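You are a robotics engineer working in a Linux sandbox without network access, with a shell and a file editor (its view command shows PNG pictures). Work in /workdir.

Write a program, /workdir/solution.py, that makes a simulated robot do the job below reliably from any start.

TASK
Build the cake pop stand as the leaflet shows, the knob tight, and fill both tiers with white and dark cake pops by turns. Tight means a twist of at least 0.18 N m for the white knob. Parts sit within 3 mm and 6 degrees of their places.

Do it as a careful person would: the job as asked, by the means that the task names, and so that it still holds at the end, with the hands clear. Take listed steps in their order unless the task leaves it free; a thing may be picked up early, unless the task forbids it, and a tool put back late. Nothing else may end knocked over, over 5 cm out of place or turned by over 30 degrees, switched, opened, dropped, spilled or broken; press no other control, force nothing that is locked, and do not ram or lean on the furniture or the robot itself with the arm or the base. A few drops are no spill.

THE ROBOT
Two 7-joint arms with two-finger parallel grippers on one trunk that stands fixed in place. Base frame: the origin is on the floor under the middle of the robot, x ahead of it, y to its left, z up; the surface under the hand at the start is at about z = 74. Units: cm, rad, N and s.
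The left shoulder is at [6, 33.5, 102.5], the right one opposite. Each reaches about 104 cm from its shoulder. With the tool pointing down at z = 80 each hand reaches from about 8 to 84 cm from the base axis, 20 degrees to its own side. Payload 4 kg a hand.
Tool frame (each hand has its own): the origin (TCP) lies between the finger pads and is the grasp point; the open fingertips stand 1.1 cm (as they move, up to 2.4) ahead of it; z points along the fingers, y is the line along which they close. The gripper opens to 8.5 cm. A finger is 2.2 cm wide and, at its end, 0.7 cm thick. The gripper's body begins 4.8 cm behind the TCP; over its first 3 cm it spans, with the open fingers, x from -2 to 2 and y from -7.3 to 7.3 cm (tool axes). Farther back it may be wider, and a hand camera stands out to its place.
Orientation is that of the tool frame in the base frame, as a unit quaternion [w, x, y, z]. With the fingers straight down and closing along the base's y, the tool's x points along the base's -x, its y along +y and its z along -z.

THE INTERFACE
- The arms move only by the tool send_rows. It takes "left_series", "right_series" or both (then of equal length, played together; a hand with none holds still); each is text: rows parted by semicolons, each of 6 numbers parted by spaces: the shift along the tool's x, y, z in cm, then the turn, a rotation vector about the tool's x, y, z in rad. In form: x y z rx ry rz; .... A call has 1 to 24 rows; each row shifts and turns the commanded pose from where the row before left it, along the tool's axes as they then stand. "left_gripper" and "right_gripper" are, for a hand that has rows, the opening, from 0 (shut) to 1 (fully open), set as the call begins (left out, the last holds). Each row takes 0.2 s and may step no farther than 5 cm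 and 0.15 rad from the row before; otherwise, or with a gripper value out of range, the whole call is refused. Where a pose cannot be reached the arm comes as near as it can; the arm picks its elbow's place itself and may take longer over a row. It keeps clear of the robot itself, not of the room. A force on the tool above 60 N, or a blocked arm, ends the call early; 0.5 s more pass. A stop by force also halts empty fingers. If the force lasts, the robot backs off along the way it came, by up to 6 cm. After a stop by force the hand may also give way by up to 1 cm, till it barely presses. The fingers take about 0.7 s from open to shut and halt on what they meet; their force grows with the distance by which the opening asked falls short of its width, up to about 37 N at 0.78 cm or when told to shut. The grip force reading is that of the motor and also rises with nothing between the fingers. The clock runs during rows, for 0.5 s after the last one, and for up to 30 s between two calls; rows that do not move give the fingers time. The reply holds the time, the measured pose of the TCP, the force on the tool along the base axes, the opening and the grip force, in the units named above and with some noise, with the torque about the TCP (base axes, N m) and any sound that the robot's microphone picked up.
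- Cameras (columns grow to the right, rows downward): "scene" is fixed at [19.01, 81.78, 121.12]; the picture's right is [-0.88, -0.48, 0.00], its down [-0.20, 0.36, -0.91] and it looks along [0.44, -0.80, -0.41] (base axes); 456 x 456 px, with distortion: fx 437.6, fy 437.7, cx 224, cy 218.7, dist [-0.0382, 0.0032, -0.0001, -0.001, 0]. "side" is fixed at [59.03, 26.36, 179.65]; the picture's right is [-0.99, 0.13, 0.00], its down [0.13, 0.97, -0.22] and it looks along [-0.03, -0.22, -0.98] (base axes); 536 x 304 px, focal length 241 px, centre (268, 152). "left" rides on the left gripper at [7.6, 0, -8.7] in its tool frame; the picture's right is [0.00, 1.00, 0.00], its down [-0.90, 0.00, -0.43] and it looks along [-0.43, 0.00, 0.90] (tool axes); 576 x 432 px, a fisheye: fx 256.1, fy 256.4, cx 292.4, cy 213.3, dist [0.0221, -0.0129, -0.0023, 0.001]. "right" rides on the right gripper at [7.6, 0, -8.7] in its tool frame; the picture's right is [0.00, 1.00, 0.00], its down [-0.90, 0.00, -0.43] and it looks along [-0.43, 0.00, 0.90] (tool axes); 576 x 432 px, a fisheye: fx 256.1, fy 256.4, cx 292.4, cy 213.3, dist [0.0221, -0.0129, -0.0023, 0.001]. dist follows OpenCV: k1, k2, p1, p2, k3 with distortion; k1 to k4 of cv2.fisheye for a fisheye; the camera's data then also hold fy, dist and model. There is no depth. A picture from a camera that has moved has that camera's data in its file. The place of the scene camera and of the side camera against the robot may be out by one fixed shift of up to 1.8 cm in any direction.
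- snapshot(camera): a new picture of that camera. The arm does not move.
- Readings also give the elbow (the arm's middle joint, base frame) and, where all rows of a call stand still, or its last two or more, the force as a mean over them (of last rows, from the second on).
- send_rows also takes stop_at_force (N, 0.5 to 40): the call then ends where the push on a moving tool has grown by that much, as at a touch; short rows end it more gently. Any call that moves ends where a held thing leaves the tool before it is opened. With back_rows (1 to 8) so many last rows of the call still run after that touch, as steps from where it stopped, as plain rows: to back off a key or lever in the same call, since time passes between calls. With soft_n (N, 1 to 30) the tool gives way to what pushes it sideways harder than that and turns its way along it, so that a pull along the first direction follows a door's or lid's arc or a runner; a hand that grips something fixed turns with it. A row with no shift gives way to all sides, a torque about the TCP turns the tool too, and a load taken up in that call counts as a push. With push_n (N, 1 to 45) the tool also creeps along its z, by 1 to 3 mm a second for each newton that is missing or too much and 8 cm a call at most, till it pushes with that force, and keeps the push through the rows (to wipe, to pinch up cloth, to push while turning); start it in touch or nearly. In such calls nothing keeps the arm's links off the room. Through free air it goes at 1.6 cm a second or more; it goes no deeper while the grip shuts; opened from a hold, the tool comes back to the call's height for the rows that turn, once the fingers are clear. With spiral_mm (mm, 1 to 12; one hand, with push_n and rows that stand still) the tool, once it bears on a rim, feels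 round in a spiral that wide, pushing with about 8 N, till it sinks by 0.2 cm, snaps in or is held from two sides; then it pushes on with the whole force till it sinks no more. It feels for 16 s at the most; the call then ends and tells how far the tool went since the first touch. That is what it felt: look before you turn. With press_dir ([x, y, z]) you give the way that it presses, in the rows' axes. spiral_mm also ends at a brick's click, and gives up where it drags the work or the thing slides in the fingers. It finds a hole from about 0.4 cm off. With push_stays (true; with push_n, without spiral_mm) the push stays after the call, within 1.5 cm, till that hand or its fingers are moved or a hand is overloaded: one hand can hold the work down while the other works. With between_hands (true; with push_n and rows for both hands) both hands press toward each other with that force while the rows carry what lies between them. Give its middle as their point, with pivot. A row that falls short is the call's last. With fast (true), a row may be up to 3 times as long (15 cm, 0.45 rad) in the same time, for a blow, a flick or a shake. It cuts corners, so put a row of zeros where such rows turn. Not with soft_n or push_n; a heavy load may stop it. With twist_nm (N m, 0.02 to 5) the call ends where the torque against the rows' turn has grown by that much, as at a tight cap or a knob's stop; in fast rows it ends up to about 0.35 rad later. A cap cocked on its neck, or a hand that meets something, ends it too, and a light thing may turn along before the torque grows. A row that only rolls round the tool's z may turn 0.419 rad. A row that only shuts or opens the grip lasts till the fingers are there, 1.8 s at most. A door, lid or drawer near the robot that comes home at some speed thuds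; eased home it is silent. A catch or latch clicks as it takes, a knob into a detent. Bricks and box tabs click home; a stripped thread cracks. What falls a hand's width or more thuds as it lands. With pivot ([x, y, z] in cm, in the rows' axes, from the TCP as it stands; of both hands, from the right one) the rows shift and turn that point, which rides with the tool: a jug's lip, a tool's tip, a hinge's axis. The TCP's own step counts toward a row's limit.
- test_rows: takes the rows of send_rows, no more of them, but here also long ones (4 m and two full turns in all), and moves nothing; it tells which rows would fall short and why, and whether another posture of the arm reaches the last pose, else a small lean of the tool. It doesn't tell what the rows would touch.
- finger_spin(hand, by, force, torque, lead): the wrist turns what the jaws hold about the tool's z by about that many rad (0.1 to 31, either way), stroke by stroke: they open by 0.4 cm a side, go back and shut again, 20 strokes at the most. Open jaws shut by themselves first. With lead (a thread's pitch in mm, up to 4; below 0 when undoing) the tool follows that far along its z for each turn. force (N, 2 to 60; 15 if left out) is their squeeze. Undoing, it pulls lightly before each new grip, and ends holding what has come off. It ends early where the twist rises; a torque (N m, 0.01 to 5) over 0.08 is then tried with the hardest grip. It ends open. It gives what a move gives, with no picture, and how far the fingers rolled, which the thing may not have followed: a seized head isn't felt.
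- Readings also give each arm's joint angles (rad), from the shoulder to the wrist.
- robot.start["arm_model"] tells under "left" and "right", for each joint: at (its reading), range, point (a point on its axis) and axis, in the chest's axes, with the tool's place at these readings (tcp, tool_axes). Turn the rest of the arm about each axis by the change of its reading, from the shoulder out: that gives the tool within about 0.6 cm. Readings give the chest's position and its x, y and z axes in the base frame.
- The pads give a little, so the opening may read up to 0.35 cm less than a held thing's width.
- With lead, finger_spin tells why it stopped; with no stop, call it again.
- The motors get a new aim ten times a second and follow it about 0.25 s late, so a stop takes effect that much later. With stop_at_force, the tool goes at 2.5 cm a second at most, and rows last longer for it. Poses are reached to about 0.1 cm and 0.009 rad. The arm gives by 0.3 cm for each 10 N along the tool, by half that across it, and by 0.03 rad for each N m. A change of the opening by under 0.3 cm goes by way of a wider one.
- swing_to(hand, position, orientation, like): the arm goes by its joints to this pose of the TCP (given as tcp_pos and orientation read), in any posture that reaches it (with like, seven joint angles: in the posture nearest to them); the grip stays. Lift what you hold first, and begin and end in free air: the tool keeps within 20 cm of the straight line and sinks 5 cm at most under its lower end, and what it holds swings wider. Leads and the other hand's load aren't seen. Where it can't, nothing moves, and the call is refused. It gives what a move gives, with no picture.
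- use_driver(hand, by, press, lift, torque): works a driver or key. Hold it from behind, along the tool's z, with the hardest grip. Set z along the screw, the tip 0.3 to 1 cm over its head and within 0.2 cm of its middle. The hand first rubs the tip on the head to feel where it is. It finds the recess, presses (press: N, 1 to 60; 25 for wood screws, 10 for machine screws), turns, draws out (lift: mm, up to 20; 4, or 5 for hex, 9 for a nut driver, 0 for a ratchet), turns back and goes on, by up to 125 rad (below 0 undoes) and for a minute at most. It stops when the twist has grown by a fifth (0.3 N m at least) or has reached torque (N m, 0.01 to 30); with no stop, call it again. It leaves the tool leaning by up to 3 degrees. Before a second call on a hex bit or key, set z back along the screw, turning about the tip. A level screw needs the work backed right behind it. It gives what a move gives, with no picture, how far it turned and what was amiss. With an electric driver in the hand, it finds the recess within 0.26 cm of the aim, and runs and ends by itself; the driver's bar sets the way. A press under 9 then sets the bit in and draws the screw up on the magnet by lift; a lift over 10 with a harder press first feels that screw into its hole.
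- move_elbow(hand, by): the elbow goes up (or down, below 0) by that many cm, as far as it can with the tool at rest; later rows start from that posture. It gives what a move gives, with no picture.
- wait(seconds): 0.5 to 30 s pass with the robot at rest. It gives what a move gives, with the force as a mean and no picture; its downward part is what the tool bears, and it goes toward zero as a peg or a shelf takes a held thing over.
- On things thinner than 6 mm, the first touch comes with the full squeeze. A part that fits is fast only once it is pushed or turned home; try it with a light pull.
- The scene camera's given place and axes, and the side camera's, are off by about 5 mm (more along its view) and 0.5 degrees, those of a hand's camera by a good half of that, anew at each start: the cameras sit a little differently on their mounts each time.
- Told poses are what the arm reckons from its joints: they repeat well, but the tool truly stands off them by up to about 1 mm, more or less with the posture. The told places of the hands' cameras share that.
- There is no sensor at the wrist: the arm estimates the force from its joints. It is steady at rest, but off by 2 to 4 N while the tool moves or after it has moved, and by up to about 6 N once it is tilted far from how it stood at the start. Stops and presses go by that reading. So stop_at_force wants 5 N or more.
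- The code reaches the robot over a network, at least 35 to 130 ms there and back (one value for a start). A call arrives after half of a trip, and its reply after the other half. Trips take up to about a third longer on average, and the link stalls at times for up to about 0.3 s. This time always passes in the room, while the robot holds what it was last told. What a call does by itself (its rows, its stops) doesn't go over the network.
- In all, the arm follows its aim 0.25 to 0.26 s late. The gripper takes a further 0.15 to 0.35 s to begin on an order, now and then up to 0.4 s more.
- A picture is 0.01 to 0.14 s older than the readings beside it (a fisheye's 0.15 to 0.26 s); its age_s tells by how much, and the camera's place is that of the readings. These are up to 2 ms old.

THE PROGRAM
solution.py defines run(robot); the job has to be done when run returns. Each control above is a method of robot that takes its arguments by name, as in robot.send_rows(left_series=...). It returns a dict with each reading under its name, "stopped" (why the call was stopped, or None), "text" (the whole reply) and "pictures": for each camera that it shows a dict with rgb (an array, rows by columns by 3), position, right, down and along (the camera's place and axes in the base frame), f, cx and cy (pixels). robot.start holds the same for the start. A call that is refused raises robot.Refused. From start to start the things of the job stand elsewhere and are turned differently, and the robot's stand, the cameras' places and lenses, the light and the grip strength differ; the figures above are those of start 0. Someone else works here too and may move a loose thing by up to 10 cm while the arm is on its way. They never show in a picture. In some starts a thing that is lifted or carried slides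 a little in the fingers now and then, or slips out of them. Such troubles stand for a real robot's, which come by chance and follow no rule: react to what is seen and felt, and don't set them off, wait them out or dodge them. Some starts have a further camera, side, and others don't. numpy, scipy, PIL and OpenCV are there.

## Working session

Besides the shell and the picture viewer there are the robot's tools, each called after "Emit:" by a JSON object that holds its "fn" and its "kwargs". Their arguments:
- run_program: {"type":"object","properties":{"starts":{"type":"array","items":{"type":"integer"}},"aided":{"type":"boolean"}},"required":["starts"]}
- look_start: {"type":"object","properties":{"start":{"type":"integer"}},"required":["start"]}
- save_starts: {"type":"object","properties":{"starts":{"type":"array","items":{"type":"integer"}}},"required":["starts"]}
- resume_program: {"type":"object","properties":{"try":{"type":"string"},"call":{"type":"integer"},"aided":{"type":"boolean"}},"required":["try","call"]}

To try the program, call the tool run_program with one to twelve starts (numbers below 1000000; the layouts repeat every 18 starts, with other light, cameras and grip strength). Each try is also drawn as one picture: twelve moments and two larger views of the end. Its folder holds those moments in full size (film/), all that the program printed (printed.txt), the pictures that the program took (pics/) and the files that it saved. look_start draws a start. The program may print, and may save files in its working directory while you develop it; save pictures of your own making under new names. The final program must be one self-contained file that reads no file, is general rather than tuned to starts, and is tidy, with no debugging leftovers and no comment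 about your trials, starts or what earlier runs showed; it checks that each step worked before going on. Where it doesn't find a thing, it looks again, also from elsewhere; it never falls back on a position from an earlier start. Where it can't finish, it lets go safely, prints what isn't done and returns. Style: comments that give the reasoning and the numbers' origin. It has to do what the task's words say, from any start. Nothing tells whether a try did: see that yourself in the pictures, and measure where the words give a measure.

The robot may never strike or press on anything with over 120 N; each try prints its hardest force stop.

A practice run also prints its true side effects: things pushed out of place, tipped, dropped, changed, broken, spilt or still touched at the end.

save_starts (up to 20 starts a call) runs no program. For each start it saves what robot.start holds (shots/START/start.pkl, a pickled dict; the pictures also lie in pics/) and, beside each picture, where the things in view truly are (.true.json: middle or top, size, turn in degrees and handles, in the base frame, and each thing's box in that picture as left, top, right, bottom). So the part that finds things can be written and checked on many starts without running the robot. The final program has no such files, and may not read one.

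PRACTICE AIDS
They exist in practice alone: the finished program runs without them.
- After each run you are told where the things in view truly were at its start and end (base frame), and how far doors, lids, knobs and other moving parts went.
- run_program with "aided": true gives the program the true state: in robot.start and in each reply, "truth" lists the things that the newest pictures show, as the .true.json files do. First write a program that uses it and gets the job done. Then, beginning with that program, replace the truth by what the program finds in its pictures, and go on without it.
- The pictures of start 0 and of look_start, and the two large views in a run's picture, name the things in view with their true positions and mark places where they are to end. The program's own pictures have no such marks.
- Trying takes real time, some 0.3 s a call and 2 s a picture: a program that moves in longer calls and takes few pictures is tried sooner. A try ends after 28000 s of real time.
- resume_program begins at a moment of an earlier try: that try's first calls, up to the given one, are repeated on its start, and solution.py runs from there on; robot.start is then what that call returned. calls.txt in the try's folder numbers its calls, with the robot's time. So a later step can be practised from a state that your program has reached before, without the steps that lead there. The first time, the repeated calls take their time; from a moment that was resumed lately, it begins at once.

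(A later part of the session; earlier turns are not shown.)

Emit:
{"fn": "run_program", "kwargs": {"starts": [88,89,90,91,92,93,94,95,96,97,98,99], "aided": true}}

```text
start 88: the program ran to its end; ended at 742 s after 356 calls; force stops 0; side effects: none; picture: runs/020_start88/film.png
truly, at the start (base frame, cm): round stand foot middle [56.7, 6.0, 80.7], turned -91.0 degrees; white column middle [50.3, 21.7, 76.0], turned 171.0 degrees; upper tier middle [58.7, 35.8, 76.6], turned 87.0 degrees; brass collar middle [41.1, 31.3, 74.6], turned 113.0 degrees; white cake pop middle [50.5, -11.5, 75.0], turned 12.0 degrees; dark cake pop middle [50.3, -34.8, 75.0], turned 55.0 degrees; white cake pop middle [46.8, -22.8, 75.0], turned 13.0 degrees; dark cake pop middle [62.4, -9.0, 80.0], turned -90.0 degrees; white cake pop middle [62.4, -15.9, 80.0], turned -90.0 degrees; dark cake pop middle [62.3, -30.0, 80.0], turned -90.0 degrees; white cake pop middle [62.4, -23.1, 80.0], turned -90.0 degrees; dark cake pop middle [69.3, -19.4, 80.0], turned -90.0 degrees; white cake pop middle [77.8, -21.2, 75.0], turned -141.0 degrees; dark cake pop middle [71.3, -6.7, 75.0], turned -11.0 degrees; white knob middle [67.7, 24.9, 75.9], turned 29.0 degrees; drying block middle [62.4, -19.5, 75.8], turned -90.0 degrees
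truly, at the end (base frame, cm): round stand foot middle [56.6, 5.9, 80.7], turned -91.0 degrees; white column middle [56.6, 5.9, 78.8], turned -43.0 degrees; upper tier middle [56.6, 5.9, 83.0], turned -91.0 degrees; brass collar middle [50.8, 14.8, 74.6], turned 88.0 degrees; white cake pop middle [50.5, -11.5, 75.0], turned 12.0 degrees; dark cake pop middle [50.3, -34.8, 75.0], turned 55.0 degrees; white cake pop middle [46.8, -22.8, 75.0], turned 13.0 degrees; dark cake pop middle [55.4, -12.4, 80.0], turned 120.0 degrees; white cake pop middle [62.4, -15.9, 80.0], turned -90.0 degrees; dark cake pop middle [62.3, -30.0, 80.0], turned -90.0 degrees; white cake pop middle [62.4, -23.1, 80.0], turned -90.0 degrees; dark cake pop middle [69.3, -19.4, 80.0], turned -90.0 degrees; white cake pop middle [77.8, -21.2, 75.0], turned -141.0 degrees; dark cake pop middle [55.3, -19.5, 80.0], turned 131.0 degrees; white knob middle [67.7, 24.9, 75.9], turned 29.0 degrees; stand parts tray middle [62.4, 30.0, 74.5], turned -90.0 degrees
 50/15  Trouble: DEV let go of the column at [55.  9. 92.].
132/38  Trouble: DEV let go of the tier at [58. 25. 92.].
197/58  Trouble: DEV let go of the collar at [48. 19. 91.].
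357/116 Not done: the brass collar, the white knob, a dark cake pop in the tier, a white cake pop in the tier, a dark cake pop in the tier, a white cake pop in the tier, a dark cake pop in the foot, a white cake pop in the foot, a dark cake pop in the foot, a white cake pop in the foot, a dark cake pop in the foot, a white cake pop in the foot.

start 89: the program ran to its end; ended at 888 s after 449 calls; force stops 0; side effects: none; picture: runs/020_start89/film.png
truly, at the start (base frame, cm): round stand foot middle [61.7, 16.5, 80.7], turned -88.0 degrees; white column middle [86.5, 40.1, 76.0], turned 108.0 degrees; upper tier middle [71.1, 41.2, 76.6], turned -3.0 degrees; brass collar middle [59.7, 45.2, 75.0], turned -175.0 degrees; white cake pop middle [60.5, -2.4, 80.0], turned -90.0 degrees; dark cake pop middle [45.7, -12.7, 75.0], turned -11.0 degrees; white cake pop middle [53.1, -8.1, 75.0], turned 171.0 degrees; dark cake pop middle [67.4, 1.0, 80.0], turned -90.0 degrees; white cake pop middle [67.4, -5.9, 80.0], turned -90.0 degrees; dark cake pop middle [67.3, -20.0, 80.0], turned -90.0 degrees; white cake pop middle [67.4, -13.1, 80.0], turned -90.0 degrees; dark cake pop middle [74.3, -9.4, 80.0], turned -90.0 degrees; white cake pop middle [81.4, -16.7, 75.0], turned 2.0 degrees; dark cake pop middle [74.9, 4.1, 75.0], turned 98.0 degrees; white knob middle [73.4, 33.0, 75.9], turned -90.0 degrees; drying block middle [67.4, -9.5, 75.8], turned -90.0 degrees
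truly, at the end (base frame, cm): round stand foot middle [61.9, 16.9, 80.7], turned -89.0 degrees; white column middle [61.9, 16.9, 78.8], turned -177.0 degrees; upper tier middle [61.9, 16.9, 83.0], turned 2.0 degrees; brass collar middle [61.9, 16.9, 85.8], turned 42.0 degrees; white cake pop middle [60.5, -2.4, 80.0], turned -90.0 degrees; dark cake pop middle [45.7, -12.7, 75.0], turned -11.0 degrees; white cake pop middle [53.1, -8.1, 75.0], turned 171.0 degrees; dark cake pop middle [67.4, 1.0, 80.0], turned -90.0 degrees; white cake pop middle [67.4, -5.9, 80.0], turned -90.0 degrees; dark cake pop middle [67.3, -20.0, 80.0], turned -90.0 degrees; white cake pop middle [67.4, -13.1, 80.0], turned -90.0 degrees; dark cake pop middle [74.3, -9.4, 80.0], turned -90.0 degrees; white cake pop middle [81.4, -16.7, 75.0], turned 2.0 degrees; dark cake pop middle [74.9, 4.1, 75.0], turned 98.0 degrees; white knob middle [61.9, 16.9, 88.6], turned 64.0 degrees; stand parts tray middle [67.4, 40.0, 74.5], turned -90.0 degrees
^^
  File "solution.py", line 2498, in put
    self.screw_on(arm)
    ~~~~~~~~~~~~~^^^^^
  File "solution.py", line 2480, in screw_on
    self.tighten(arm)
    ~~~~~~~~~~~~^^^^^
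  File "solution.py", line 2749, in _stop
    raise KeyError('DEV stop: knob started')
KeyError: 'DEV stop: knob started'

 49/15  Trouble: DEV let go of the column at [73. 28. 91.].
129/38  Trouble: DEV let go of the tier at [67. 31. 92.].
212/62  Trouble: DEV let go of the collar at [60. 45. 92.].
253/76  Trouble: the fingers closed to 0.0 cm on the brass collar.
311/94  Trouble: the brass collar has left the left hand.
373/113 Trouble: DEV let go of the knob at [73. 33. 84.].

start 90: the program ran to its end; ended at 442 s after 231 calls; force stops 0; side effects: none; picture: runs/020_start90/film.png
truly, at the start (base frame, cm): round stand foot middle [58.6, 5.0, 80.7], turned -91.0 degrees; white column middle [56.4, 23.0, 76.4], turned -90.0 degrees; upper tier middle [62.4, 34.2, 76.6], turned -90.0 degrees; brass collar middle [65.6, 45.8, 74.6], turned -89.0 degrees; white cake pop middle [44.7, -20.4, 75.0], turned 180.0 degrees; dark cake pop middle [50.9, -24.6, 75.0], turned -15.0 degrees; white cake pop middle [55.3, -19.5, 80.0], turned -90.0 degrees; dark cake pop middle [62.4, -9.0, 80.0], turned -90.0 degrees; white cake pop middle [62.4, -15.9, 80.0], turned -90.0 degrees; dark cake pop middle [62.3, -30.0, 80.0], turned -90.0 degrees; white cake pop middle [62.4, -23.1, 80.0], turned -90.0 degrees; dark cake pop middle [69.3, -19.4, 80.0], turned -90.0 degrees; white cake pop middle [83.1, -18.4, 75.0], turned -18.0 degrees; dark cake pop middle [69.3, -12.4, 80.0], turned -90.0 degrees; white knob middle [68.4, 23.0, 75.9], turned -90.0 degrees; drying block middle [62.4, -19.5, 75.8], turned -90.0 degrees
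truly, at the end (base frame, cm): round stand foot middle [58.6, 5.3, 80.7], turned -91.0 degrees; white column middle [58.6, 5.3, 78.8], turned -47.0 degrees; upper tier middle [58.6, 5.3, 83.0], turned -91.0 degrees; brass collar middle [58.6, 5.3, 85.8], turned -30.0 degrees; white cake pop middle [44.7, -20.4, 75.0], turned 180.0 degrees; dark cake pop middle [50.9, -24.6, 75.0], turned -15.0 degrees; white cake pop middle [55.3, -19.5, 80.0], turned -90.0 degrees; dark cake pop middle [62.4, -9.0, 80.0], turned -90.0 degrees; white cake pop middle [62.4, -15.9, 80.0], turned -90.0 degrees; dark cake pop middle [62.3, -30.0, 80.0], turned -90.0 degrees; white cake pop middle [62.4, -23.1, 80.0], turned -90.0 degrees; dark cake pop middle [69.3, -19.4, 80.0], turned -90.0 degrees; white cake pop middle [83.1, -18.4, 75.0], turned -18.0 degrees; dark cake pop middle [69.3, -12.4, 80.0], turned -90.0 degrees; white knob middle [58.6, 5.3, 88.6], turned 141.0 degrees; stand parts tray middle [62.4, 30.0, 74.5], turned -90.0 degrees
^^
  File "solution.py", line 2498, in put
    self.screw_on(arm)
    ~~~~~~~~~~~~~^^^^^
  File "solution.py", line 2480, in screw_on
    self.tighten(arm)
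    ~~~~~~~~~~~~^^^^^
  File "solution.py", line 2749, in _stop
    raise KeyError('DEV stop: knob started')
KeyError: 'DEV stop: knob started'

 69/20  Trouble: DEV let go of the tier at [62. 29. 92.].
154/45  Trouble: DEV let go of the knob at [60.  7. 92.].

start 91: the program ran to its end; ended at 722 s after 347 calls; force stops 0; side effects: none; picture: runs/020_start91/film.png
truly, at the start (base frame, cm): round stand foot middle [63.5, 10.8, 80.7], turned -92.0 degrees; white column middle [54.7, 33.2, 76.0], turned 39.0 degrees; upper tier middle [71.9, 36.8, 76.6], turned -180.0 degrees; brass collar middle [61.3, 41.7, 75.0], turned -118.0 degrees; white cake pop middle [60.5, -7.4, 80.0], turned -90.0 degrees; dark cake pop middle [60.3, -21.4, 80.0], turned -90.0 degrees; white cake pop middle [47.0, -5.8, 75.0], turned -7.0 degrees; dark cake pop middle [67.4, -4.1, 80.0], turned -90.0 degrees; white cake pop middle [67.4, -10.9, 80.0], turned -90.0 degrees; dark cake pop middle [67.3, -25.0, 80.0], turned -90.0 degrees; white cake pop middle [67.4, -18.1, 80.0], turned -90.0 degrees; dark cake pop middle [85.1, -15.4, 75.0], turned 82.0 degrees; white cake pop middle [87.7, -22.1, 75.0], turned 95.0 degrees; dark cake pop middle [74.3, -7.4, 80.0], turned -90.0 degrees; white knob middle [75.2, 28.2, 75.9], turned -90.0 degrees; drying block middle [67.4, -14.5, 75.8], turned -90.0 degrees
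truly, at the end (base frame, cm): round stand foot middle [63.5, 10.8, 80.7], turned -92.0 degrees; white column middle [63.5, 10.8, 78.8], turned 166.0 degrees; upper tier middle [63.5, 10.8, 83.0], turned 175.0 degrees; brass collar middle [63.5, 10.8, 85.8], turned 171.0 degrees; white cake pop middle [60.5, -7.4, 80.0], turned -90.0 degrees; dark cake pop middle [60.3, -21.4, 80.0], turned -90.0 degrees; white cake pop middle [47.0, -5.8, 75.0], turned -7.0 degrees; dark cake pop middle [60.3, -14.4, 80.0], turned -45.0 degrees; white cake pop middle [67.4, -10.9, 80.0], turned -90.0 degrees; dark cake pop middle [67.3, -25.0, 80.0], turned -90.0 degrees; white cake pop middle [67.4, -18.1, 80.0], turned -90.0 degrees; dark cake pop middle [85.1, -15.4, 75.0], turned 82.0 degrees; white cake pop middle [87.7, -22.1, 75.0], turned 95.0 degrees; dark cake pop middle [74.3, -7.4, 80.0], turned -90.0 degrees; white knob middle [68.3, 16.6, 78.2], turned -70.0 degrees
 50/15  Trouble: DEV let go of the column at [64. 11. 89.].
 91/29  Trouble: DEV let go of the tier at [71. 35. 92.].
154/49  Trouble: DEV let go of the collar at [63. 11. 89.].
213/67  Trouble: DEV let go of the knob at [64. 11. 89.].
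348/120 Not done: the white knob, a dark cake pop in the tier, a white cake pop in the tier, a dark cake pop in the tier, a white cake pop in the tier, a dark cake pop in the foot, a white cake pop in the foot, a dark cake pop in the foot, a white cake pop in the foot, a dark cake pop in the foot, a white cake pop in the foot.

start 92: the program ran to its end; ended at 552 s after 250 calls; force stops 0; side effects: none; picture: runs/020_start92/film.png
truly, at the start (base frame, cm): round stand foot middle [64.1, 10.4, 80.7], turned -81.0 degrees; white column middle [69.2, 28.5, 76.4], turned -108.0 degrees; upper tier middle [66.3, 40.9, 76.6], turned -2.0 degrees; brass collar middle [54.7, 27.6, 74.6], turned 8.0 degrees; white cake pop middle [61.5, 2.2, 77.6], turned 155.0 degrees; dark cake pop middle [53.1, -31.3, 75.0], turned -157.0 degrees; white cake pop middle [58.4, -17.1, 77.9], turned 8.0 degrees; dark cake pop middle [67.4, -4.0, 80.0], turned -90.0 degrees; white cake pop middle [67.4, -10.9, 80.0], turned -90.0 degrees; dark cake pop middle [67.3, -25.0, 80.0], turned -90.0 degrees; white cake pop middle [67.4, -18.1, 80.0], turned -90.0 degrees; dark cake pop middle [81.4, -13.8, 75.0], turned 45.0 degrees; white cake pop middle [74.4, -21.5, 80.0], turned -90.0 degrees; dark cake pop middle [74.3, -7.4, 80.0], turned -90.0 degrees; white knob middle [74.5, 28.0, 75.9], turned -90.0 degrees; stand parts tray middle [68.5, 35.0, 74.5], turned -90.0 degrees
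truly, at the end (base frame, cm): round stand foot middle [64.1, 10.5, 80.7], turned -81.0 degrees; white column middle [64.1, 10.6, 78.8], turned -117.0 degrees; upper tier middle [64.4, 16.3, 81.9], turned -9.0 degrees; brass collar middle [54.7, 27.6, 74.6], turned 8.0 degrees; white cake pop middle [49.3, -0.1, 75.0], turned 136.0 degrees; dark cake pop middle [53.1, -31.3, 75.0], turned -157.0 degrees; white cake pop middle [58.4, -17.1, 77.9], turned 8.0 degrees; dark cake pop middle [67.4, -4.0, 80.0], turned -90.0 degrees; white cake pop middle [67.4, -10.9, 80.0], turned -90.0 degrees; dark cake pop middle [67.3, -25.0, 80.0], turned -90.0 degrees; white cake pop middle [67.4, -18.1, 80.0], turned -90.0 degrees; dark cake pop middle [81.4, -13.8, 75.0], turned 45.0 degrees; white cake pop middle [74.4, -21.5, 80.0], turned -90.0 degrees; dark cake pop middle [74.3, -7.4, 80.0], turned -90.0 degrees; white knob middle [74.5, 28.0, 75.9], turned -90.0 degrees; stand parts tray middle [68.5, 35.0, 74.5], turned -90.0 degrees
 61/18  Trouble: the white column is not where it was.
104/32  Trouble: DEV let go of the column at [65. 23. 92.].
166/51  Trouble: DEV let go of the tier at [65. 18. 92.].
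251/87  Not done: the upper tier, the brass collar, the white knob, a dark cake pop in the foot, a white cake pop in the foot, a dark cake pop in the foot, a white cake pop in the foot, a dark cake pop in the foot, a white cake pop in the foot.

start 93: the program ran to its end; ended at 1127 s after 534 calls; force stops 0; side effects: none; picture: runs/020_start93/film.png
truly, at the start (base frame, cm): round stand foot middle [58.8, -5.8, 80.7], turned -92.0 degrees; white column middle [49.8, 11.1, 76.0], turned -118.0 degrees; upper tier middle [59.7, 23.0, 76.6], turned 118.0 degrees; brass collar middle [70.4, 29.7, 75.0], turned -130.0 degrees; white cake pop middle [48.6, -23.4, 75.0], turned 153.0 degrees; dark cake pop middle [40.3, -32.2, 75.0], turned 10.0 degrees; white cake pop middle [46.9, -31.1, 75.0], turned -72.0 degrees; dark cake pop middle [62.4, -19.0, 80.0], turned -90.0 degrees; white cake pop middle [62.5, -25.9, 80.0], turned -90.0 degrees; dark cake pop middle [62.3, -40.0, 80.0], turned -90.0 degrees; white cake pop middle [62.4, -33.1, 80.0], turned -90.0 degrees; dark cake pop middle [69.3, -29.4, 80.0], turned -90.0 degrees; white cake pop middle [69.4, -36.5, 80.0], turned -90.0 degrees; dark cake pop middle [69.3, -22.4, 80.0], turned -90.0 degrees; white knob middle [68.4, 13.0, 75.9], turned -90.0 degrees; drying block middle [62.4, -29.5, 75.8], turned -90.0 degrees
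truly, at the end (base frame, cm): round stand foot middle [59.0, -5.7, 80.7], turned -91.0 degrees; white column middle [59.0, -5.8, 78.8], turned 41.0 degrees; upper tier middle [58.9, -5.7, 83.0], turned 179.0 degrees; brass collar middle [58.9, -5.7, 85.8], turned -152.0 degrees; white cake pop middle [43.5, 2.3, 75.0], turned -141.0 degrees; dark cake pop middle [40.3, -32.2, 75.0], turned 10.0 degrees; white cake pop middle [46.9, -31.1, 75.0], turned -72.0 degrees; dark cake pop middle [41.0, -17.8, 75.0], turned 142.0 degrees; white cake pop middle [62.4, -25.9, 80.0], turned -90.0 degrees; dark cake pop middle [62.3, -40.0, 80.0], turned -90.0 degrees; white cake pop middle [62.4, -33.0, 80.0], turned -90.0 degrees; dark cake pop middle [69.4, -29.6, 80.0], turned -90.0 degrees; white cake pop middle [69.4, -36.5, 80.0], turned -90.0 degrees; dark cake pop middle [69.4, -22.6, 80.0], turned -90.0 degrees; white knob middle [76.0, -19.0, 75.4], turned 86.0 degrees; drying block middle [62.4, -29.5, 75.8], turned -90.0 degrees
 49/15  Trouble: DEV let go of the column at [53.  5. 91.].
129/38  Trouble: DEV let go of the tier at [59.  8. 92.].
181/55  Trouble: the upper tier is not where it was.
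247/75  Trouble: DEV let go of the collar at [59. -6. 89.].
315/101 Trouble: DEV let go of the knob at [69. 14. 87.].
414/123 Trouble: the stick does not go into the hole in the block.
535/173 Not done: the white knob, a dark cake pop in the tier, a white cake pop in the tier, a dark cake pop in the tier, a white cake pop in the tier, a dark cake pop in the foot, a white cake pop in the foot, a dark cake pop in the foot, a white cake pop in the foot, a dark cake pop in the foot, a white cake pop in the foot.

start 94: the program ran to its end; ended at 307 s after 133 calls; force stops 0; side effects: none; picture: runs/020_start94/film.png
truly, at the start (base frame, cm): round stand foot middle [65.0, 15.8, 80.7], turned -99.0 degrees; white column middle [67.1, 34.2, 76.4], turned 118.0 degrees; upper tier middle [70.0, 44.8, 76.6], turned -25.0 degrees; brass collar middle [59.1, 37.4, 75.0], turned -92.0 degrees; white cake pop middle [46.2, 0.5, 75.0], turned -81.0 degrees; dark cake pop middle [53.7, -25.4, 75.0], turned -81.0 degrees; white cake pop middle [55.8, -7.4, 75.0], turned -176.0 degrees; dark cake pop middle [67.4, 1.0, 80.0], turned -90.0 degrees; white cake pop middle [67.4, -5.9, 80.0], turned -90.0 degrees; dark cake pop middle [67.3, -20.0, 80.0], turned -90.0 degrees; white cake pop middle [67.4, -13.1, 80.0], turned -90.0 degrees; dark cake pop middle [74.3, -9.4, 80.0], turned -90.0 degrees; white cake pop middle [74.4, -16.5, 80.0], turned -90.0 degrees; dark cake pop middle [74.3, -2.4, 80.0], turned -90.0 degrees; white knob middle [75.9, 32.8, 75.9], turned 158.0 degrees; drying block middle [67.4, -9.5, 75.8], turned -90.0 degrees
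truly, at the end (base frame, cm): round stand foot middle [65.0, 15.8, 80.7], turned -99.0 degrees; white column middle [64.6, 15.6, 88.7], turned 114.0 degrees; upper tier middle [70.0, 44.8, 76.6], turned -25.0 degrees; brass collar middle [59.1, 37.4, 75.0], turned -92.0 degrees; white cake pop middle [46.2, 0.5, 75.0], turned -81.0 degrees; dark cake pop middle [53.7, -25.4, 75.0], turned -81.0 degrees; white cake pop middle [55.8, -7.4, 75.0], turned -176.0 degrees; dark cake pop middle [67.4, 1.0, 80.0], turned -90.0 degrees; white cake pop middle [67.4, -5.9, 80.0], turned -90.0 degrees; dark cake pop middle [67.3, -20.0, 80.0], turned -90.0 degrees; white cake pop middle [67.4, -13.1, 80.0], turned -90.0 degrees; dark cake pop middle [74.3, -9.4, 80.0], turned -90.0 degrees; white cake pop middle [74.4, -16.5, 80.0], turned -90.0 degrees; dark cake pop middle [74.3, -2.4, 80.0], turned -90.0 degrees; white knob middle [75.9, 32.8, 75.9], turned 158.0 degrees; churn bridge middle [58.1, -76.5, 79.3], turned -90.0 degrees
 49/15  Trouble: DEV let go of the column at [65. 17. 92.].
134/51  Not done: the white column, the upper tier, the brass collar, the white knob, a dark cake pop in the foot, a white cake pop in the foot, a dark cake pop in the foot, a white cake pop in the foot, a dark cake pop in the foot, a white cake pop in the foot.

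start 95: the program ran to its end; ended at 515 s after 251 calls; force stops 0; side effects: none; picture: runs/020_start95/film.png
truly, at the start (base frame, cm): round stand foot middle [57.5, 5.0, 80.7], turned -95.0 degrees; white column middle [49.7, 23.8, 76.0], turned -104.0 degrees; upper tier middle [65.3, 36.0, 76.6], turned 171.0 degrees; brass collar middle [49.7, 34.9, 74.6], turned -158.0 degrees; white cake pop middle [53.1, -12.0, 77.7], turned 151.0 degrees; dark cake pop middle [55.3, -26.4, 80.0], turned -90.0 degrees; white cake pop middle [49.1, -19.2, 75.0], turned 162.0 degrees; dark cake pop middle [62.4, -9.1, 80.0], turned -90.0 degrees; white cake pop middle [62.4, -15.9, 80.0], turned -90.0 degrees; dark cake pop middle [62.3, -30.0, 80.0], turned -90.0 degrees; white cake pop middle [62.4, -23.1, 80.0], turned -90.0 degrees; dark cake pop middle [69.3, -19.4, 80.0], turned -90.0 degrees; white cake pop middle [82.3, -19.4, 75.0], turned 60.0 degrees; dark cake pop middle [71.1, -14.6, 77.9], turned -97.0 degrees; white knob middle [68.4, 23.0, 75.9], turned -90.0 degrees; stand parts tray middle [62.4, 30.0, 74.5], turned -90.0 degrees
truly, at the end (base frame, cm): round stand foot middle [57.5, 5.0, 80.7], turned -96.0 degrees; white column middle [57.6, 5.0, 78.8], turned -57.0 degrees; upper tier middle [57.5, 4.9, 83.0], turned -97.0 degrees; brass collar middle [57.5, 5.0, 85.8], turned 134.0 degrees; white cake pop middle [53.1, -12.0, 77.7], turned 151.0 degrees; dark cake pop middle [55.3, -26.4, 80.0], turned -90.0 degrees; white cake pop middle [49.1, -19.2, 75.0], turned 162.0 degrees; dark cake pop middle [62.4, -9.1, 80.0], turned -90.0 degrees; white cake pop middle [62.4, -15.9, 80.0], turned -90.0 degrees;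 dark cake pop middle [62.3, -30.0, 80.0], turned -90.0 degrees; white cake pop middle [62.4, -23.1, 80.0], turned -90.0 degrees; dark cake pop middle [69.3, -19.4, 80.0], turned -90.0 degrees; white cake pop middle [82.3, -19.4, 75.0], turned 60.0 degrees; dark cake pop middle [71.1, -14.6, 77.9], turned -97.0 degrees; white knob middle [57.5, 5.0, 88.6], turned 24.0 degrees; stand parts tray middle [62.4, 30.0, 74.5], turned -90.0 degrees
^^
  File "solution.py", line 2498, in put
    self.screw_on(arm)
    ~~~~~~~~~~~~~^^^^^
  File "solution.py", line 2480, in screw_on
    self.tighten(arm)
    ~~~~~~~~~~~~^^^^^
  File "solution.py", line 2749, in _stop
    raise KeyError('DEV stop: knob started')
KeyError: 'DEV stop: knob started'

 70/20  Trouble: DEV let go of the tier at [65. 36. 84.].
156/45  Trouble: DEV let go of the knob at [67. 20. 92.].

start 96: the program ran to its end; ended at 1373 s after 618 calls; force stops 0; side effects: none; picture: runs/020_start96/film.png
truly, at the start (base frame, cm): round stand foot middle [62.2, 0.4, 80.7], turned -94.0 degrees; white column middle [54.3, 24.1, 76.0], turned 88.0 degrees; upper tier middle [67.9, 30.0, 76.6], turned -88.0 degrees; brass collar middle [63.2, 21.6, 75.0], turned -44.0 degrees; white cake pop middle [58.2, -16.7, 79.5], turned 110.0 degrees; dark cake pop middle [57.1, -34.0, 75.0], turned 0.0 degrees; white cake pop middle [47.4, -27.0, 75.0], turned 168.0 degrees; dark cake pop middle [67.4, -14.0, 80.0], turned -90.0 degrees; white cake pop middle [67.5, -20.9, 80.0], turned -90.0 degrees; dark cake pop middle [67.3, -35.0, 80.0], turned -90.0 degrees; white cake pop middle [67.4, -28.1, 80.0], turned -90.0 degrees; dark cake pop middle [80.0, -25.3, 75.0], turned -175.0 degrees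; white cake pop middle [85.4, -36.4, 75.0], turned 116.0 degrees; dark cake pop middle [74.3, -17.4, 80.0], turned -90.0 degrees; white knob middle [73.6, 21.7, 75.9], turned 149.0 degrees; drying block middle [67.4, -24.5, 75.8], turned -90.0 degrees
truly, at the end (base frame, cm): round stand foot middle [62.3, 0.6, 80.7], turned -94.0 degrees; white column middle [62.2, 0.6, 78.8], turned 37.0 degrees; upper tier middle [64.0, 16.0, 76.6], turned 8.0 degrees; brass collar middle [63.2, 21.6, 75.0], turned -44.0 degrees; white cake pop middle [58.2, -16.7, 79.5], turned 110.0 degrees; dark cake pop middle [57.1, -34.0, 75.0], turned 0.0 degrees; white cake pop middle [47.4, -27.0, 75.0], turned 168.0 degrees; dark cake pop middle [67.4, -14.0, 80.0], turned -90.0 degrees; white cake pop middle [67.5, -20.9, 80.0], turned -90.0 degrees; dark cake pop middle [67.3, -35.0, 80.0], turned -90.0 degrees; white cake pop middle [67.4, -28.1, 80.0], turned -90.0 degrees; dark cake pop middle [80.0, -25.3, 75.0], turned -175.0 degrees; white cake pop middle [85.4, -36.4, 75.0], turned 116.0 degrees; dark cake pop middle [74.3, -17.4, 80.0], turned -90.0 degrees; white knob middle [73.6, 21.7, 75.9], turned 149.0 degrees
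upper tier is not where it was.
351/127 Trouble: the upper tier is not where it was.
384/140 Trouble: the upper tier is not where it was.
419/154 Trouble: the upper tier is not where it was.
454/167 Trouble: the upper tier is not where it was.
488/180 Trouble: the upper tier is not where it was.
522/193 Trouble: the upper tier is not where it was.
557/206 Trouble: the upper tier is not where it was.
590/219 Trouble: the upper tier is not where it was.
619/231 Not done: the upper tier, the brass collar, the white knob, a dark cake pop in the foot, a white cake pop in the foot, a dark cake pop in the foot, a white cake pop in the foot, a dark cake pop in the foot, a white cake pop in the foot.

start 97: the program ran to its end; ended at 444 s after 215 calls; force stops 0; side effects: none; picture: runs/020_start97/film.png
truly, at the start (base frame, cm): round stand foot middle [63.3, 21.2, 80.7], turned -98.0 degrees; white column middle [51.8, 44.7, 76.0], turned -169.0 degrees; upper tier middle [67.4, 49.2, 76.6], turned -90.0 degrees; brass collar middle [55.0, 38.6, 74.6], turned -22.0 degrees; white cake pop middle [60.5, 2.6, 80.0], turned -90.0 degrees; dark cake pop middle [45.8, -9.0, 75.0], turned 15.0 degrees; white cake pop middle [53.1, 0.9, 75.0], turned -20.0 degrees; dark cake pop middle [67.4, 6.0, 80.0], turned -90.0 degrees; white cake pop middle [67.4, -0.9, 80.0], turned -90.0 degrees; dark cake pop middle [67.3, -15.0, 80.0], turned -90.0 degrees; white cake pop middle [67.4, -8.1, 80.0], turned -90.0 degrees; dark cake pop middle [80.8, 0.2, 75.0], turned -40.0 degrees; white cake pop middle [74.4, -11.4, 80.0], turned -90.0 degrees; dark cake pop middle [74.3, 2.6, 80.0], turned -90.0 degrees; white knob middle [75.5, 44.2, 75.9], turned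 57.0 degrees; drying block middle [67.4, -4.5, 75.8], turned -90.0 degrees
truly, at the end (base frame, cm): round stand foot middle [63.5, 21.4, 80.7], turned -98.0 degrees; white column middle [63.5, 21.4, 78.8], turned 36.0 degrees; upper tier middle [63.6, 21.4, 83.0], turned -103.0 degrees; brass collar middle [55.0, 38.6, 74.6], turned -22.0 degrees; white cake pop middle [60.5, 2.6, 80.0], turned -90.0 degrees; dark cake pop middle [45.8, -9.0, 75.0], turned 15.0 degrees; white cake pop middle [53.1, 0.9, 75.0], turned -20.0 degrees; dark cake pop middle [67.4, 6.0, 80.0], turned -90.0 degrees; white cake pop middle [67.4, -0.9, 80.0], turned -90.0 degrees; dark cake pop middle [67.3, -15.0, 80.0], turned -90.0 degrees; white cake pop middle [67.4, -8.1, 80.0], turned -90.0 degrees; dark cake pop middle [80.8, 0.2, 75.0], turned -40.0 degrees; white cake pop middle [74.4, -11.4, 80.0], turned -90.0 degrees; dark cake pop middle [74.3, 2.6, 80.0], turned -90.0 degrees; white knob middle [75.5, 44.2, 75.9], turned 57.0 degrees; churn bridge middle [58.1, -71.5, 79.3], turned -90.0 degrees
 50/15  Trouble: DEV let go of the column at [64. 21. 91.].
131/38  Trouble: DEV let go of the tier at [64. 21. 89.].
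216/74  Not done: the upper tier, the brass collar, the white knob, a dark cake pop in the foot, a white cake pop in the foot, a dark cake pop in the foot, a white cake pop in the foot, a dark cake pop in the foot, a white cake pop in the foot.

start 98: the program ran to its end; ended at 618 s after 312 calls; force stops 0; side effects: none; picture: runs/020_start98/film.png
truly, at the start (base frame, cm): round stand foot middle [62.4, 21.6, 80.7], turned -92.0 degrees; white column middle [73.8, 45.1, 76.4], turned -86.0 degrees; upper tier middle [63.7, 51.0, 76.6], turned 9.0 degrees; brass collar middle [67.9, 41.9, 75.0], turned 156.0 degrees; white cake pop middle [50.9, 2.4, 75.0], turned -177.0 degrees; dark cake pop middle [60.3, -11.4, 80.0], turned -90.0 degrees; white cake pop middle [60.3, -4.5, 80.0], turned -90.0 degrees; dark cake pop middle [67.4, 6.0, 80.0], turned -90.0 degrees; white cake pop middle [67.4, -0.9, 80.0], turned -90.0 degrees; dark cake pop middle [67.3, -15.0, 80.0], turned -90.0 degrees; white cake pop middle [67.4, -8.1, 80.0], turned -90.0 degrees; dark cake pop middle [74.3, -4.4, 80.0], turned -90.0 degrees; white cake pop middle [84.5, -6.4, 75.0], turned 169.0 degrees; dark cake pop middle [74.3, 2.6, 80.0], turned -90.0 degrees; white knob middle [74.2, 36.8, 75.9], turned 44.0 degrees; drying block middle [67.4, -4.5, 75.8], turned -90.0 degrees
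truly, at the end (base frame, cm): round stand foot middle [62.5, 21.6, 80.7], turned -89.0 degrees; white column middle [62.5, 21.6, 78.8], turned -118.0 degrees; upper tier middle [62.5, 21.6, 83.0], turned -92.0 degrees; brass collar middle [62.5, 21.6, 85.8], turned 49.0 degrees; white cake pop middle [50.9, 2.4, 75.0], turned -177.0 degrees; dark cake pop middle [60.3, -11.4, 80.0], turned -90.0 degrees; white cake pop middle [60.3, -4.5, 80.0], turned -90.0 degrees; dark cake pop middle [67.4, 6.0, 80.0], turned -90.0 degrees; white cake pop middle [67.4, -0.9, 80.0], turned -90.0 degrees; dark cake pop middle [67.3, -15.0, 80.0], turned -90.0 degrees; white cake pop middle [67.4, -8.1, 80.0], turned -90.0 degrees; dark cake pop middle [74.3, -4.4, 80.0], turned -90.0 degrees; white cake pop middle [84.5, -6.4, 75.0], turned 169.0 degrees; dark cake pop middle [74.3, 2.6, 80.0], turned -90.0 degrees; white knob middle [62.5, 21.6, 88.6], turned -171.0 degrees; drying block middle [67.4, -4.5, 75.8], turned -90.0 degrees
^^
  File "solution.py", line 2498, in put
    self.screw_on(arm)
    ~~~~~~~~~~~~~^^^^^
  File "solution.py", line 2480, in screw_on
    self.tighten(arm)
    ~~~~~~~~~~~~^^^^^
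  File "solution.py", line 2749, in _stop
    raise KeyError('DEV stop: knob started')
KeyError: 'DEV stop: knob started'

 50/15  Trouble: DEV let go of the column at [62. 22. 92.].
 91/29  Trouble: DEV let go of the tier at [63. 34. 92.].
131/43  Trouble: the upper tier has left the left hand.
235/72  Trouble: DEV let go of the knob at [72. 34. 92.].

start 99: the program ran to its end; ended at 570 s after 278 calls; force stops 0; side effects: none; picture: runs/020_start99/film.png
truly, at the start (base frame, cm): round stand foot middle [62.4, 16.1, 80.7], turned -98.0 degrees; white column middle [45.6, 28.4, 76.0], turned 103.0 degrees; upper tier middle [67.4, 44.2, 76.6], turned -90.0 degrees; brass collar middle [75.4, 39.9, 75.0], turned -168.0 degrees; white cake pop middle [66.3, 8.0, 77.3], turned -162.0 degrees; dark cake pop middle [54.7, -17.9, 75.0], turned 35.0 degrees; white cake pop middle [53.1, -7.6, 75.0], turned 117.0 degrees; dark cake pop middle [67.4, 0.9, 80.0], turned -90.0 degrees; white cake pop middle [67.4, -6.0, 80.0], turned -90.0 degrees; dark cake pop middle [67.4, -20.1, 80.0], turned -90.0 degrees; white cake pop middle [67.4, -13.1, 80.0], turned -90.0 degrees; dark cake pop middle [74.3, -9.4, 80.0], turned -90.0 degrees; white cake pop middle [81.3, -16.4, 75.0], turned 12.0 degrees; dark cake pop middle [74.4, -2.5, 80.0], turned -90.0 degrees; white knob middle [73.4, 33.0, 75.9], turned -90.0 degrees; stand parts tray middle [67.4, 40.0, 74.5], turned -90.0 degrees
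truly, at the end (base frame, cm): round stand foot middle [62.5, 16.3, 80.7], turned -98.0 degrees; white column middle [62.4, 16.3, 78.8], turned 125.0 degrees; upper tier middle [62.4, 16.3, 83.0], turned -97.0 degrees; brass collar middle [62.5, 16.2, 85.8], turned 26.0 degrees; white cake pop middle [49.4, 3.7, 75.0], turned 144.0 degrees; dark cake pop middle [54.7, -17.9, 75.0], turned 35.0 degrees; white cake pop middle [53.1, -7.6, 75.0], turned 117.0 degrees; dark cake pop middle [67.4, 0.9, 80.0], turned -90.0 degrees; white cake pop middle [67.4, -6.0, 80.0], turned -90.0 degrees; dark cake pop middle [67.4, -20.1, 80.0], turned -90.0 degrees; white cake pop middle [67.4, -13.1, 80.0], turned -90.0 degrees; dark cake pop middle [74.3, -9.4, 80.0], turned -90.0 degrees; white cake pop middle [81.3, -16.4, 75.0], turned 12.0 degrees; dark cake pop middle [74.4, -2.5, 80.0], turned -90.0 degrees; white knob middle [62.5, 16.3, 88.6], turned -124.0 degrees; drying block middle [67.4, -9.5, 75.8], turned -90.0 degrees
solution.py", line 2569, in step
    self.screw_on(move.arm)
    ~~~~~~~~~~~~~^^^^^^^^^^
  File "solution.py", line 2480, in screw_on
    self.tighten(arm)
    ~~~~~~~~~~~~^^^^^
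  File "solution.py", line 2749, in _stop
    raise KeyError('DEV stop: knob started')
KeyError: 'DEV stop: knob started'

 88/24  Trouble: DEV let go of the tier at [62. 16. 92.].
129/38  Trouble: DEV let go of the collar at [63. 19. 92.].
245/69  Trouble: DEV let go of the knob at [62. 16. 89.].
```

```bash
cd /workdir; cat /tmp/mock.txt | cut -c1-150; cut -c1-230 /tmp/sv.txt; for n in 97 96 94; do echo == $n; grep -v "   \(held\|slab\|part\|hidden\)" runs/020_start$n/dev.txt | sed -n '/DEV let go/,$p' | tail -n 16 | cut -c1-190; done
```

```text
0 moves 14 t 805 cpu 23 ['The knob bears a twist of about 0.35 N m.', 'The stand is built and filled.'] []
1 moves 16 t 881 cpu 35 ['The knob bears a twist of about 0.35 N m.', 'The stand is built and filled.'] []
2 moves 16 t 894 cpu 33 ['The knob bears a twist of about 0.35 N m.', 'The stand is built and filled.'] []
3 moves 15 t 798 cpu 44 ['The knob bears a twist of about 0.35 N m.', 'The stand is built and filled.'] []
4 moves 15 t 827 cpu 29 ['The knob bears a twist of about 0.35 N m.', 'The stand is built and filled.'] []
5 moves 15 t 836 cpu 45 ['The knob bears a twist of about 0.35 N m.', 'The stand is built and filled.'] []
6 moves 15 t 825 cpu 38 ['The knob bears a twist of about 0.35 N m.', 'The stand is built and filled.'] []
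7 moves 16 t 857 cpu 33 ['The knob bears a twist of about 0.35 N m.', 'The stand is built and filled.'] []
8 moves 15 t 834 cpu 33 ['The knob bears a twist of about 0.35 N m.', 'The stand is built and filled.'] []
9 moves 16 t 881 cpu 199 ['The knob bears a twist of about 0.35 N m.', 'The stand is built and filled.'] []
10 moves 15 t 819 cpu 32 ['The knob bears a twist of about 0.35 N m.', 'The stand is built and filled.'] []
11 moves 15 t 861 cpu 32 ['The knob bears a twist of about 0.35 N m.', 'The stand is built and filled.'] []
12 moves 15 t 811 cpu 29 ['The knob bears a twist of about 0.35 N m.', 'The stand is built and filled.'] []
13 moves 16 t 868 cpu 64 ['The knob bears a twist of about 0.35 N m.', 'The stand is built and filled.'] []
14 moves 15 t 819 cpu 29 ['The knob bears a twist of about 0.35 N m.', 'The stand is built and filled.'] []
15 moves 15 t 840 cpu 51 ['The knob bears a twist of about 0.35 N m.', 'The stand is built and filled.'] []
16 moves 18 t 957 cpu 111 ['The knob bears a twist of about 0.35 N m.', 'The stand is built and filled.'] []
17 moves 15 t 812 cpu 34 ['The knob bears a twist of about 0.35 N m.', 'The stand is built and filled.'] []
01976@0 | tier [70.  44.9 76.5]  0.98 | coln [67.  34.2 76.4]  0.91/0.90 0.41/0.43 | colr [59.1 37.5 75. ]  0.92/0.87 | knob [75.9 32.8 75.9]  0.76/0.73 0.54/0.52 16s
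01977@0 | tier [65.4 35.9 76.5]  0.94 | coln [49.7 23.7 76. ]  0.75/0.74 0.31/0.48 | colr [49.9 34.9 74.6]  0.68/0.75 | knob [68.4 22.9 75.9]  0.70/0.70 0.51/0.59 19s
01977@25 | tier None  0.13 0.21 | colr [49.9 34.9 74.6]  0.83/0.86 | knob [68.4 22.9 75.9]  0.92/0.92 0.26/0.28 16s
01978@0 | tier [67.9 30.1 76.7]  0.94 | coln [54.2 24.2 76. ]  0.80/0.79 0.35/0.48 | colr [63.2 21.6 75. ]  0.87/0.93 | knob [73.5 21.8 75.9]  0.81/0.81 0.34/0.35 18s
01979@0 | tier [67.4 49.3 76.5]  0.99 | coln [51.8 44.7 76. ]  0.95/0.94 0.48/0.51 | colr [55.  38.5 74.6]  0.89/0.90 | knob [75.5 44.2 75.9]  0.84/0.85 0.41/0.47 18s
01979@18 | tier [67.4 49.2 76.6]  1.00 | coln None  0.48/0.50 0.97/0.96 | colr [55.  38.5 74.6]  0.86/0.89 | knob [75.5 44.2 75.9]  0.83/0.87 0.25/0.34 18s
01979@36 | tier None  0.10 0.25 | colr [55.  38.5 74.6]  0.91/0.90 | knob [75.5 44.2 75.9]  0.84/0.84 0.26/0.25 16s
01979@53 | knob [75.5 44.2 75.9]  0.83/0.85 0.32/0.33 10s
01980@0 | tier [63.7 51.1 76.5]  0.96 | coln [73.8 45.2 76.4]  0.92/0.92 0.42/0.44 | colr [67.9 42.  75. ]  0.86/0.90 | knob [74.2 36.9 75.9]  0.73/0.76 0.57/0.53 16s
01981@0 | tier [67.6 44.5 76.7]  0.97 | coln [45.8 28.6 76. ]  0.32/0.51 0.85/0.85 | colr [75.6 40.2 75. ]  0.68/0.74 | knob [73.6 33.3 75.9]  0.80/0.79 0.53/0.46 18s
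01981@16 | tier [67.5 44.5 76.7]  0.98 | coln [45.8 28.6 76. ]  0.79/0.84 0.34/0.48 | colr [75.5 40.2 75. ]  0.72/0.68 | knob [73.6 33.3 75.9]  0.74/0.71 0.52/0.47 18s
01981@33 | tier [67.5 44.5 76.7]  0.98 | coln [54.3 30.2 76. ]  0.83/0.83 0.31/0.33 | colr [75.6 40.2 75. ]  0.64/0.69 | knob [73.6 33.3 75.9]  0.71/0.69 0.37/0.35 19s
01981@56 | tier None  0.14 0.23 | colr [75.6 40.2 75. ]  0.72/0.70 | knob [73.6 33.3 75.9]  0.68/0.68 0.49/0.46 17s
01982@0 | tier [61.7 49.  76.5]  0.99 | coln [53.  46.6 76.4]  0.87/0.88 0.42/0.40 | colr [75.2 49.  74.6]  0.68/0.72 | knob [64.8 38.6 75.9]  0.87/0.88 0.44/0.48 18s
01983@0 | tier [66.3 40.  76.6]  0.99 | coln [61.1 29.1 76.4]  0.91/0.91 0.36/0.34 | colr [67.  30.1 75. ]  1.00/1.00 | knob [72.8 31.2 75.9]  0.75/0.75 0.42/0.51 19s
01983@27 | colr [66.9 30.4 75. ]  0.99/1.00 | knob [72.8 31.1 75.9]  0.86/0.85 0.47/0.43 14s
01983@46 | knob [61.8 54.3 75.4] [-0.69  0.72 -0.  ] 0.87/0.82 0.38/0.42 14s
01983@60 | knob [61.6 54.3 75.4] [-0.71  0.7  -0.  ] 0.90/0.81 0.39/0.38 12s
01984@0 | tier [58.9 46.1 76.5]  0.98 | coln [69.9 36.6 76.4]  0.75/0.75 0.46/0.43 | colr [68.6 43.6 75. ]  0.76/0.75 | knob [75.1 40.4 75.5]  0.73/0.71 0.51/0.50 17s
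01985@0 | tier [66.  52.3 76.4]  0.94 | coln [44.8 35.8 76. ]  0.88/0.89 0.42/0.48 | colr [63.3 40.4 75. ]  0.93/0.99 | knob [74.4 40.6 75.9]  0.79/0.85 0.45/0.49 19s
01986@0 | tier [65.7 36.2 76.5]  0.99 | coln [54.4 25.3 76.4]  0.82/0.82 0.40/0.47 | colr [62.4 25.  75. ]  0.97/0.95 | knob [68.3 25.7 75.9]  0.67/0.78 0.46/0.46 124s
01986@32 | knob [36.3 24.2 75.4] [-0.96 -0.28 -0.  ] 0.79/0.79 0.45/0.42 58s
01986@46 | knob [36.1 23.9 75.4] [-0.96 -0.28 -0.  ] 0.70/0.77 0.42/0.48 15s
01986@59 | knob [36.1 24.  75.4] [-0.97 -0.25 -0.  ] 0.75/0.78 0.43/0.41 14s
01987@0 | tier [59.9 30.1 76.6]  0.99 | coln [48.3 28.5 76. ]  0.89/0.90 0.38/0.43 | colr [40.3 16.8 74.6]  0.84/0.83 | knob [67.7 18.3 75.9]  0.93/0.93 0.24/0.22 19s
== 97
159/50     tier [87.75 59.5  76.  ] [87.82 59.14 78.54] 271 0.08
159/50     tilted tier [87.94 59.9  87.97] [-0.06  0.05 -1.  ] 108 0.22
159/50     on rod tier [ 0.01 -0.06 -0.01 -0.    0.   -0.01] 431 0.75
159/50     askew -4.1
159/50     survey [63.66 21.28 -0.15] 45 ['column'] tie col kno whi:b whi:b whi:b whi whi:b dar dar:b dar:b dar dar:b
187/62     tier [87.75 59.25 76.  ] [87.79 59.31 78.23] 399 0.11
187/62     tilted tier [87.99 59.82 87.94] [-0.01  0.03 -1.  ] 153 0.27
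187/62     on rod tier [-0.01 -0.03  0.1  -0.   -0.    0.01] 216 0.69
187/62     askew -4.1
187/62     survey [63.66 21.3  -0.15] 45 ['column'] tie col kno whi:b whi whi:b whi:b whi:b dar dar dar:b dar:b dar:b
215/74     tier [87.75 59.25 76.  ] [87.49 58.9  78.4 ] 189 0.10
215/74     tilted tier [87.62 59.9  87.77] [-0.09 -0.01 -1.  ] 68 0.34
215/74     on rod tier [-0.    0.    0.02 -0.   -0.    0.01] 466 0.77
215/74     askew -4.3
215/74     survey [63.67 21.24 -0.14] 45 ['column'] tie col kno whi:b whi:b whi:b whi whi:b dar dar:b dar:b dar dar:b
216/74  Not done: the upper tier, the brass collar, the white knob, a dark cake pop in the foot, a white cake pop in the foot, a dark cake pop in the foot, a white cake pop in the foot, a da
== 96
551/205    survey [62.23  0.75 -0.06] 45 ['column'] tie kno whi:b whi whi:b whi whi dar dar:b dar dar:b dar:b
551/205 tier [63.9 16.1 80.8] -> [62.2  0.7 85.2] right pitch -15 yaw -0 style 1 cost 2.5
556/206    resight tier [ 0.07 -0.19 -0.01] 93 0.33
557/206 Trouble: the upper tier is not where it was.
586/218    tier [64.   16.25 76.  ] [63.98 16.14 78.67] 444 0.25
586/218    tilted tier [63.91 16.15 80.67] [ 0.03  0.02 -1.  ] 438 0.42
586/218    on rod tier [-0.08 -0.04 -0.12 -0.    0.    0.  ] 454 0.20
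586/218    survey [62.24  0.72 -0.06] 45 ['column'] tie kno whi:b whi:b whi whi whi dar dar dar:b dar:b dar:b
586/218 tier [63.9 16.1 80.7] -> [62.2  0.7 85.2] left pitch -15 yaw -0 style 1 cost 2.6
589/219    resight tier [-0.1  -0.11  0.  ] 96 0.34
590/219 Trouble: the upper tier is not where it was.
618/231    tier [64.   16.25 76.  ] [63.87 16.2  78.78] 446 0.23
618/231    tilted tier [63.89 16.14 80.71] [ 0.03  0.01 -1.  ] 438 0.39
618/231    on rod tier [-0.02 -0.03 -0.25  0.    0.    0.  ] 455 0.16
618/231    survey [62.32  0.66 -0.06] 45 ['column'] kno whi:b whi:b whi whi whi dar dar:b dar:b dar dar:b
619/231 Not done: the upper tier, the brass collar, the white knob, a dark cake pop in the foot, a white cake pop in the foot, a dark cake pop in the foot, a white cake pop in the foot, a da
== 94
 49/15  Trouble: DEV let go of the column at [65. 17. 92.].
 77/27     tier [69.75 44.5  76.  ] [70.04 44.81 78.71] 426 1.00
 77/27     on rod column [-0.11  0.03  1.07  0.    0.   -0.  ] 309 0.25
 77/27     survey [65.03 15.76 -0.17] 45 [] tie col kno whi:b whi whi:b whi:b whi dar dar:b dar:b dar:b dar:b
105/39     tier [69.75 44.75 76.  ] [70.01 44.78 78.74] 430 0.99
105/39     on rod column [-0.12 -0.05  0.83 -0.    0.    0.  ] 330 0.28
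105/39     survey [65.01 15.74 -0.16] 45 [] tie col kno whi:b whi whi:b whi:b whi dar dar:b dar:b dar:b dar:b
133/51     tier [69.75 44.   76.  ] [70.02 44.8  78.65] 525 0.61
133/51     on rod column [-0.01 -0.01  0.62 -0.    0.    0.  ] 269 0.29
133/51     survey [65.01 15.73 -0.17] 45 [] tie col kno whi whi:b whi:b whi:b whi dar dar:b dar:b dar:b dar:b
134/51  Not done: the white column, the upper tier, the brass collar, the white knob, a dark cake pop in the foot, a white cake pop in the foot, a dark cake pop in the foot, a white cake pop
```

```bash
cd /workdir; cat dev.py
```

```text
import sys,glob,warnings,time; sys.path.insert(0,'/workdir')
from data import *
for f in sorted(glob.glob('/workdir/src/[a-y]_*.py')): exec(compile(open(f).read(),f,'exec'))
np.set_printoptions(precision=2,suppress=True,linewidth=200)
def views_of(run,mounts=None,told=False):
    out=[]; T={}
    for sd,p,r,t in shots(run):
        v=View(p,sd,r[sd+'_tcp_pos'],r[sd+'_grip_width'],np.zeros(6) if mounts is None else mounts[sd]); v.rgb=p['rgb']; v.pic=p; v.truth=t
        if told: v.tcp=np.array(p['position'])-v.tool@CAMERA_PLACE; v.set_mount(np.zeros(6) if mounts is None else mounts[sd])
        out.append(v)
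        for x in t or []: T[(x['name'],tuple(np.round(np.array(x['centre'])/2)))]=x
    return out,list(T.values())
def named(T,n): return [t for t in T if n in t['name']]
def draw(v,edges,sc=3,box=None,gamma=0.7):
    im=cv2.resize((255*(v.rgb/255.)**gamma).astype(np.uint8),None,fx=sc,fy=sc,interpolation=cv2.INTER_CUBIC)
    for e in edges:
        for u in v.project(e.points if hasattr(e,'points') else np.asarray(e).reshape(-1,3)): cv2.circle(im,tuple(int(round(((x+.5)*sc-.5)*4)) for x in u),4,(0,255,0),-1,cv2.LINE_AA,2)
    if box is not None: l,t,r,b=[int(x*sc) for x in box]; im=np.pad(im,((600,600),(600,600),(0,0)))[t+600:b+600,l+600:r+600]
    return im
def save(ims,cols,name='v/f.png'):
    h=max(i.shape[0] for i in ims); w=max(i.shape[1] for i in ims); W=np.zeros((h*((len(ims)+cols-1)//cols),w*cols,3),np.uint8)
    for k,i in enumerate(ims): W[k//cols*h:k//cols*h+i.shape[0],k%cols*w:k%cols*w+i.shape[1]]=i
    Image.fromarray(W).save(name)
class Look:
    """One recorded look: view(), world, arm (pose, held, load), about (Things among the caller's locals), truth."""
    def __init__(s,run,i,d,pic,truth):
        s.run,s.i,s.d,s.pic,s.truth,s.caller=run,i,d,pic,truth,d['caller']
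        s.about={k:Thing(*v) for k,v in d['about'].items()}
        w=s.world=World()
        for n,c in dict(foot=Foot,block=Block,tray=Tray,leaflet=Leaflet,cup=Cup).items():
            if d['slabs'][n] is not None: setattr(w,n,c(*d['slabs'][n]))
        w.things=[Thing(*t) for t in d['things']]; w.built=d['built']; w.tier_turn=d['tier_turn']
        a=s.arm=Arm.__new__(Arm); a.side=d['side']; a.sign=1 if a.side=='left' else -1; a.shoulder=SHOULDER*[1,a.sign,1]
        a.pose=Pose(d['tcp'],d['axes']); a.opening=d['opening']; a.width=d['width']; a.mount=d['mount']; a.held=d['held'] and Thing(*d['held'])
    def view(s,mount=None):
        p=dict(s.pic); p['rgb']=np.array(Image.open(p['file']).convert('RGB'))
        v=View(p,s.d['side'],s.d['tcp'],s.d['opening'],s.d['mount'] if mount is None else mount); v.rgb=p['rgb']; return v
def looks(run):
    log=pickle.load(open(f'runs/{run}/log.pkl','rb')); D=pickle.load(open(f'runs/{run}/looks.pkl','rb'))
    fs=sorted((f for f in glob.glob(f'runs/{run}/pics/*.png') if not f.split('/')[-1].startswith('000_') and f.split('_')[-1] in('left.png','right.png')),key=lambda f:int(f.split('/')[-1].split('_')[0]))
    return [Look(run,i,d,dict(log[d['call']][2]['pictures'][d['side']],file=f),log[d['call']][2].get('truth')) for i,(d,f) in enumerate(zip(D,fs))]
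def shown(edges): return [e.points[e.shown] for e in edges if e.shown.any()]
def crop(v,p,edges=(),r=50,sc=4):
    u=v.project(np.asarray(p,float)); return draw(v,edges,sc,(u[0]-r,u[1]-r,u[0]+r,u[1]+r))[:2*r*sc,:2*r*sc]
```

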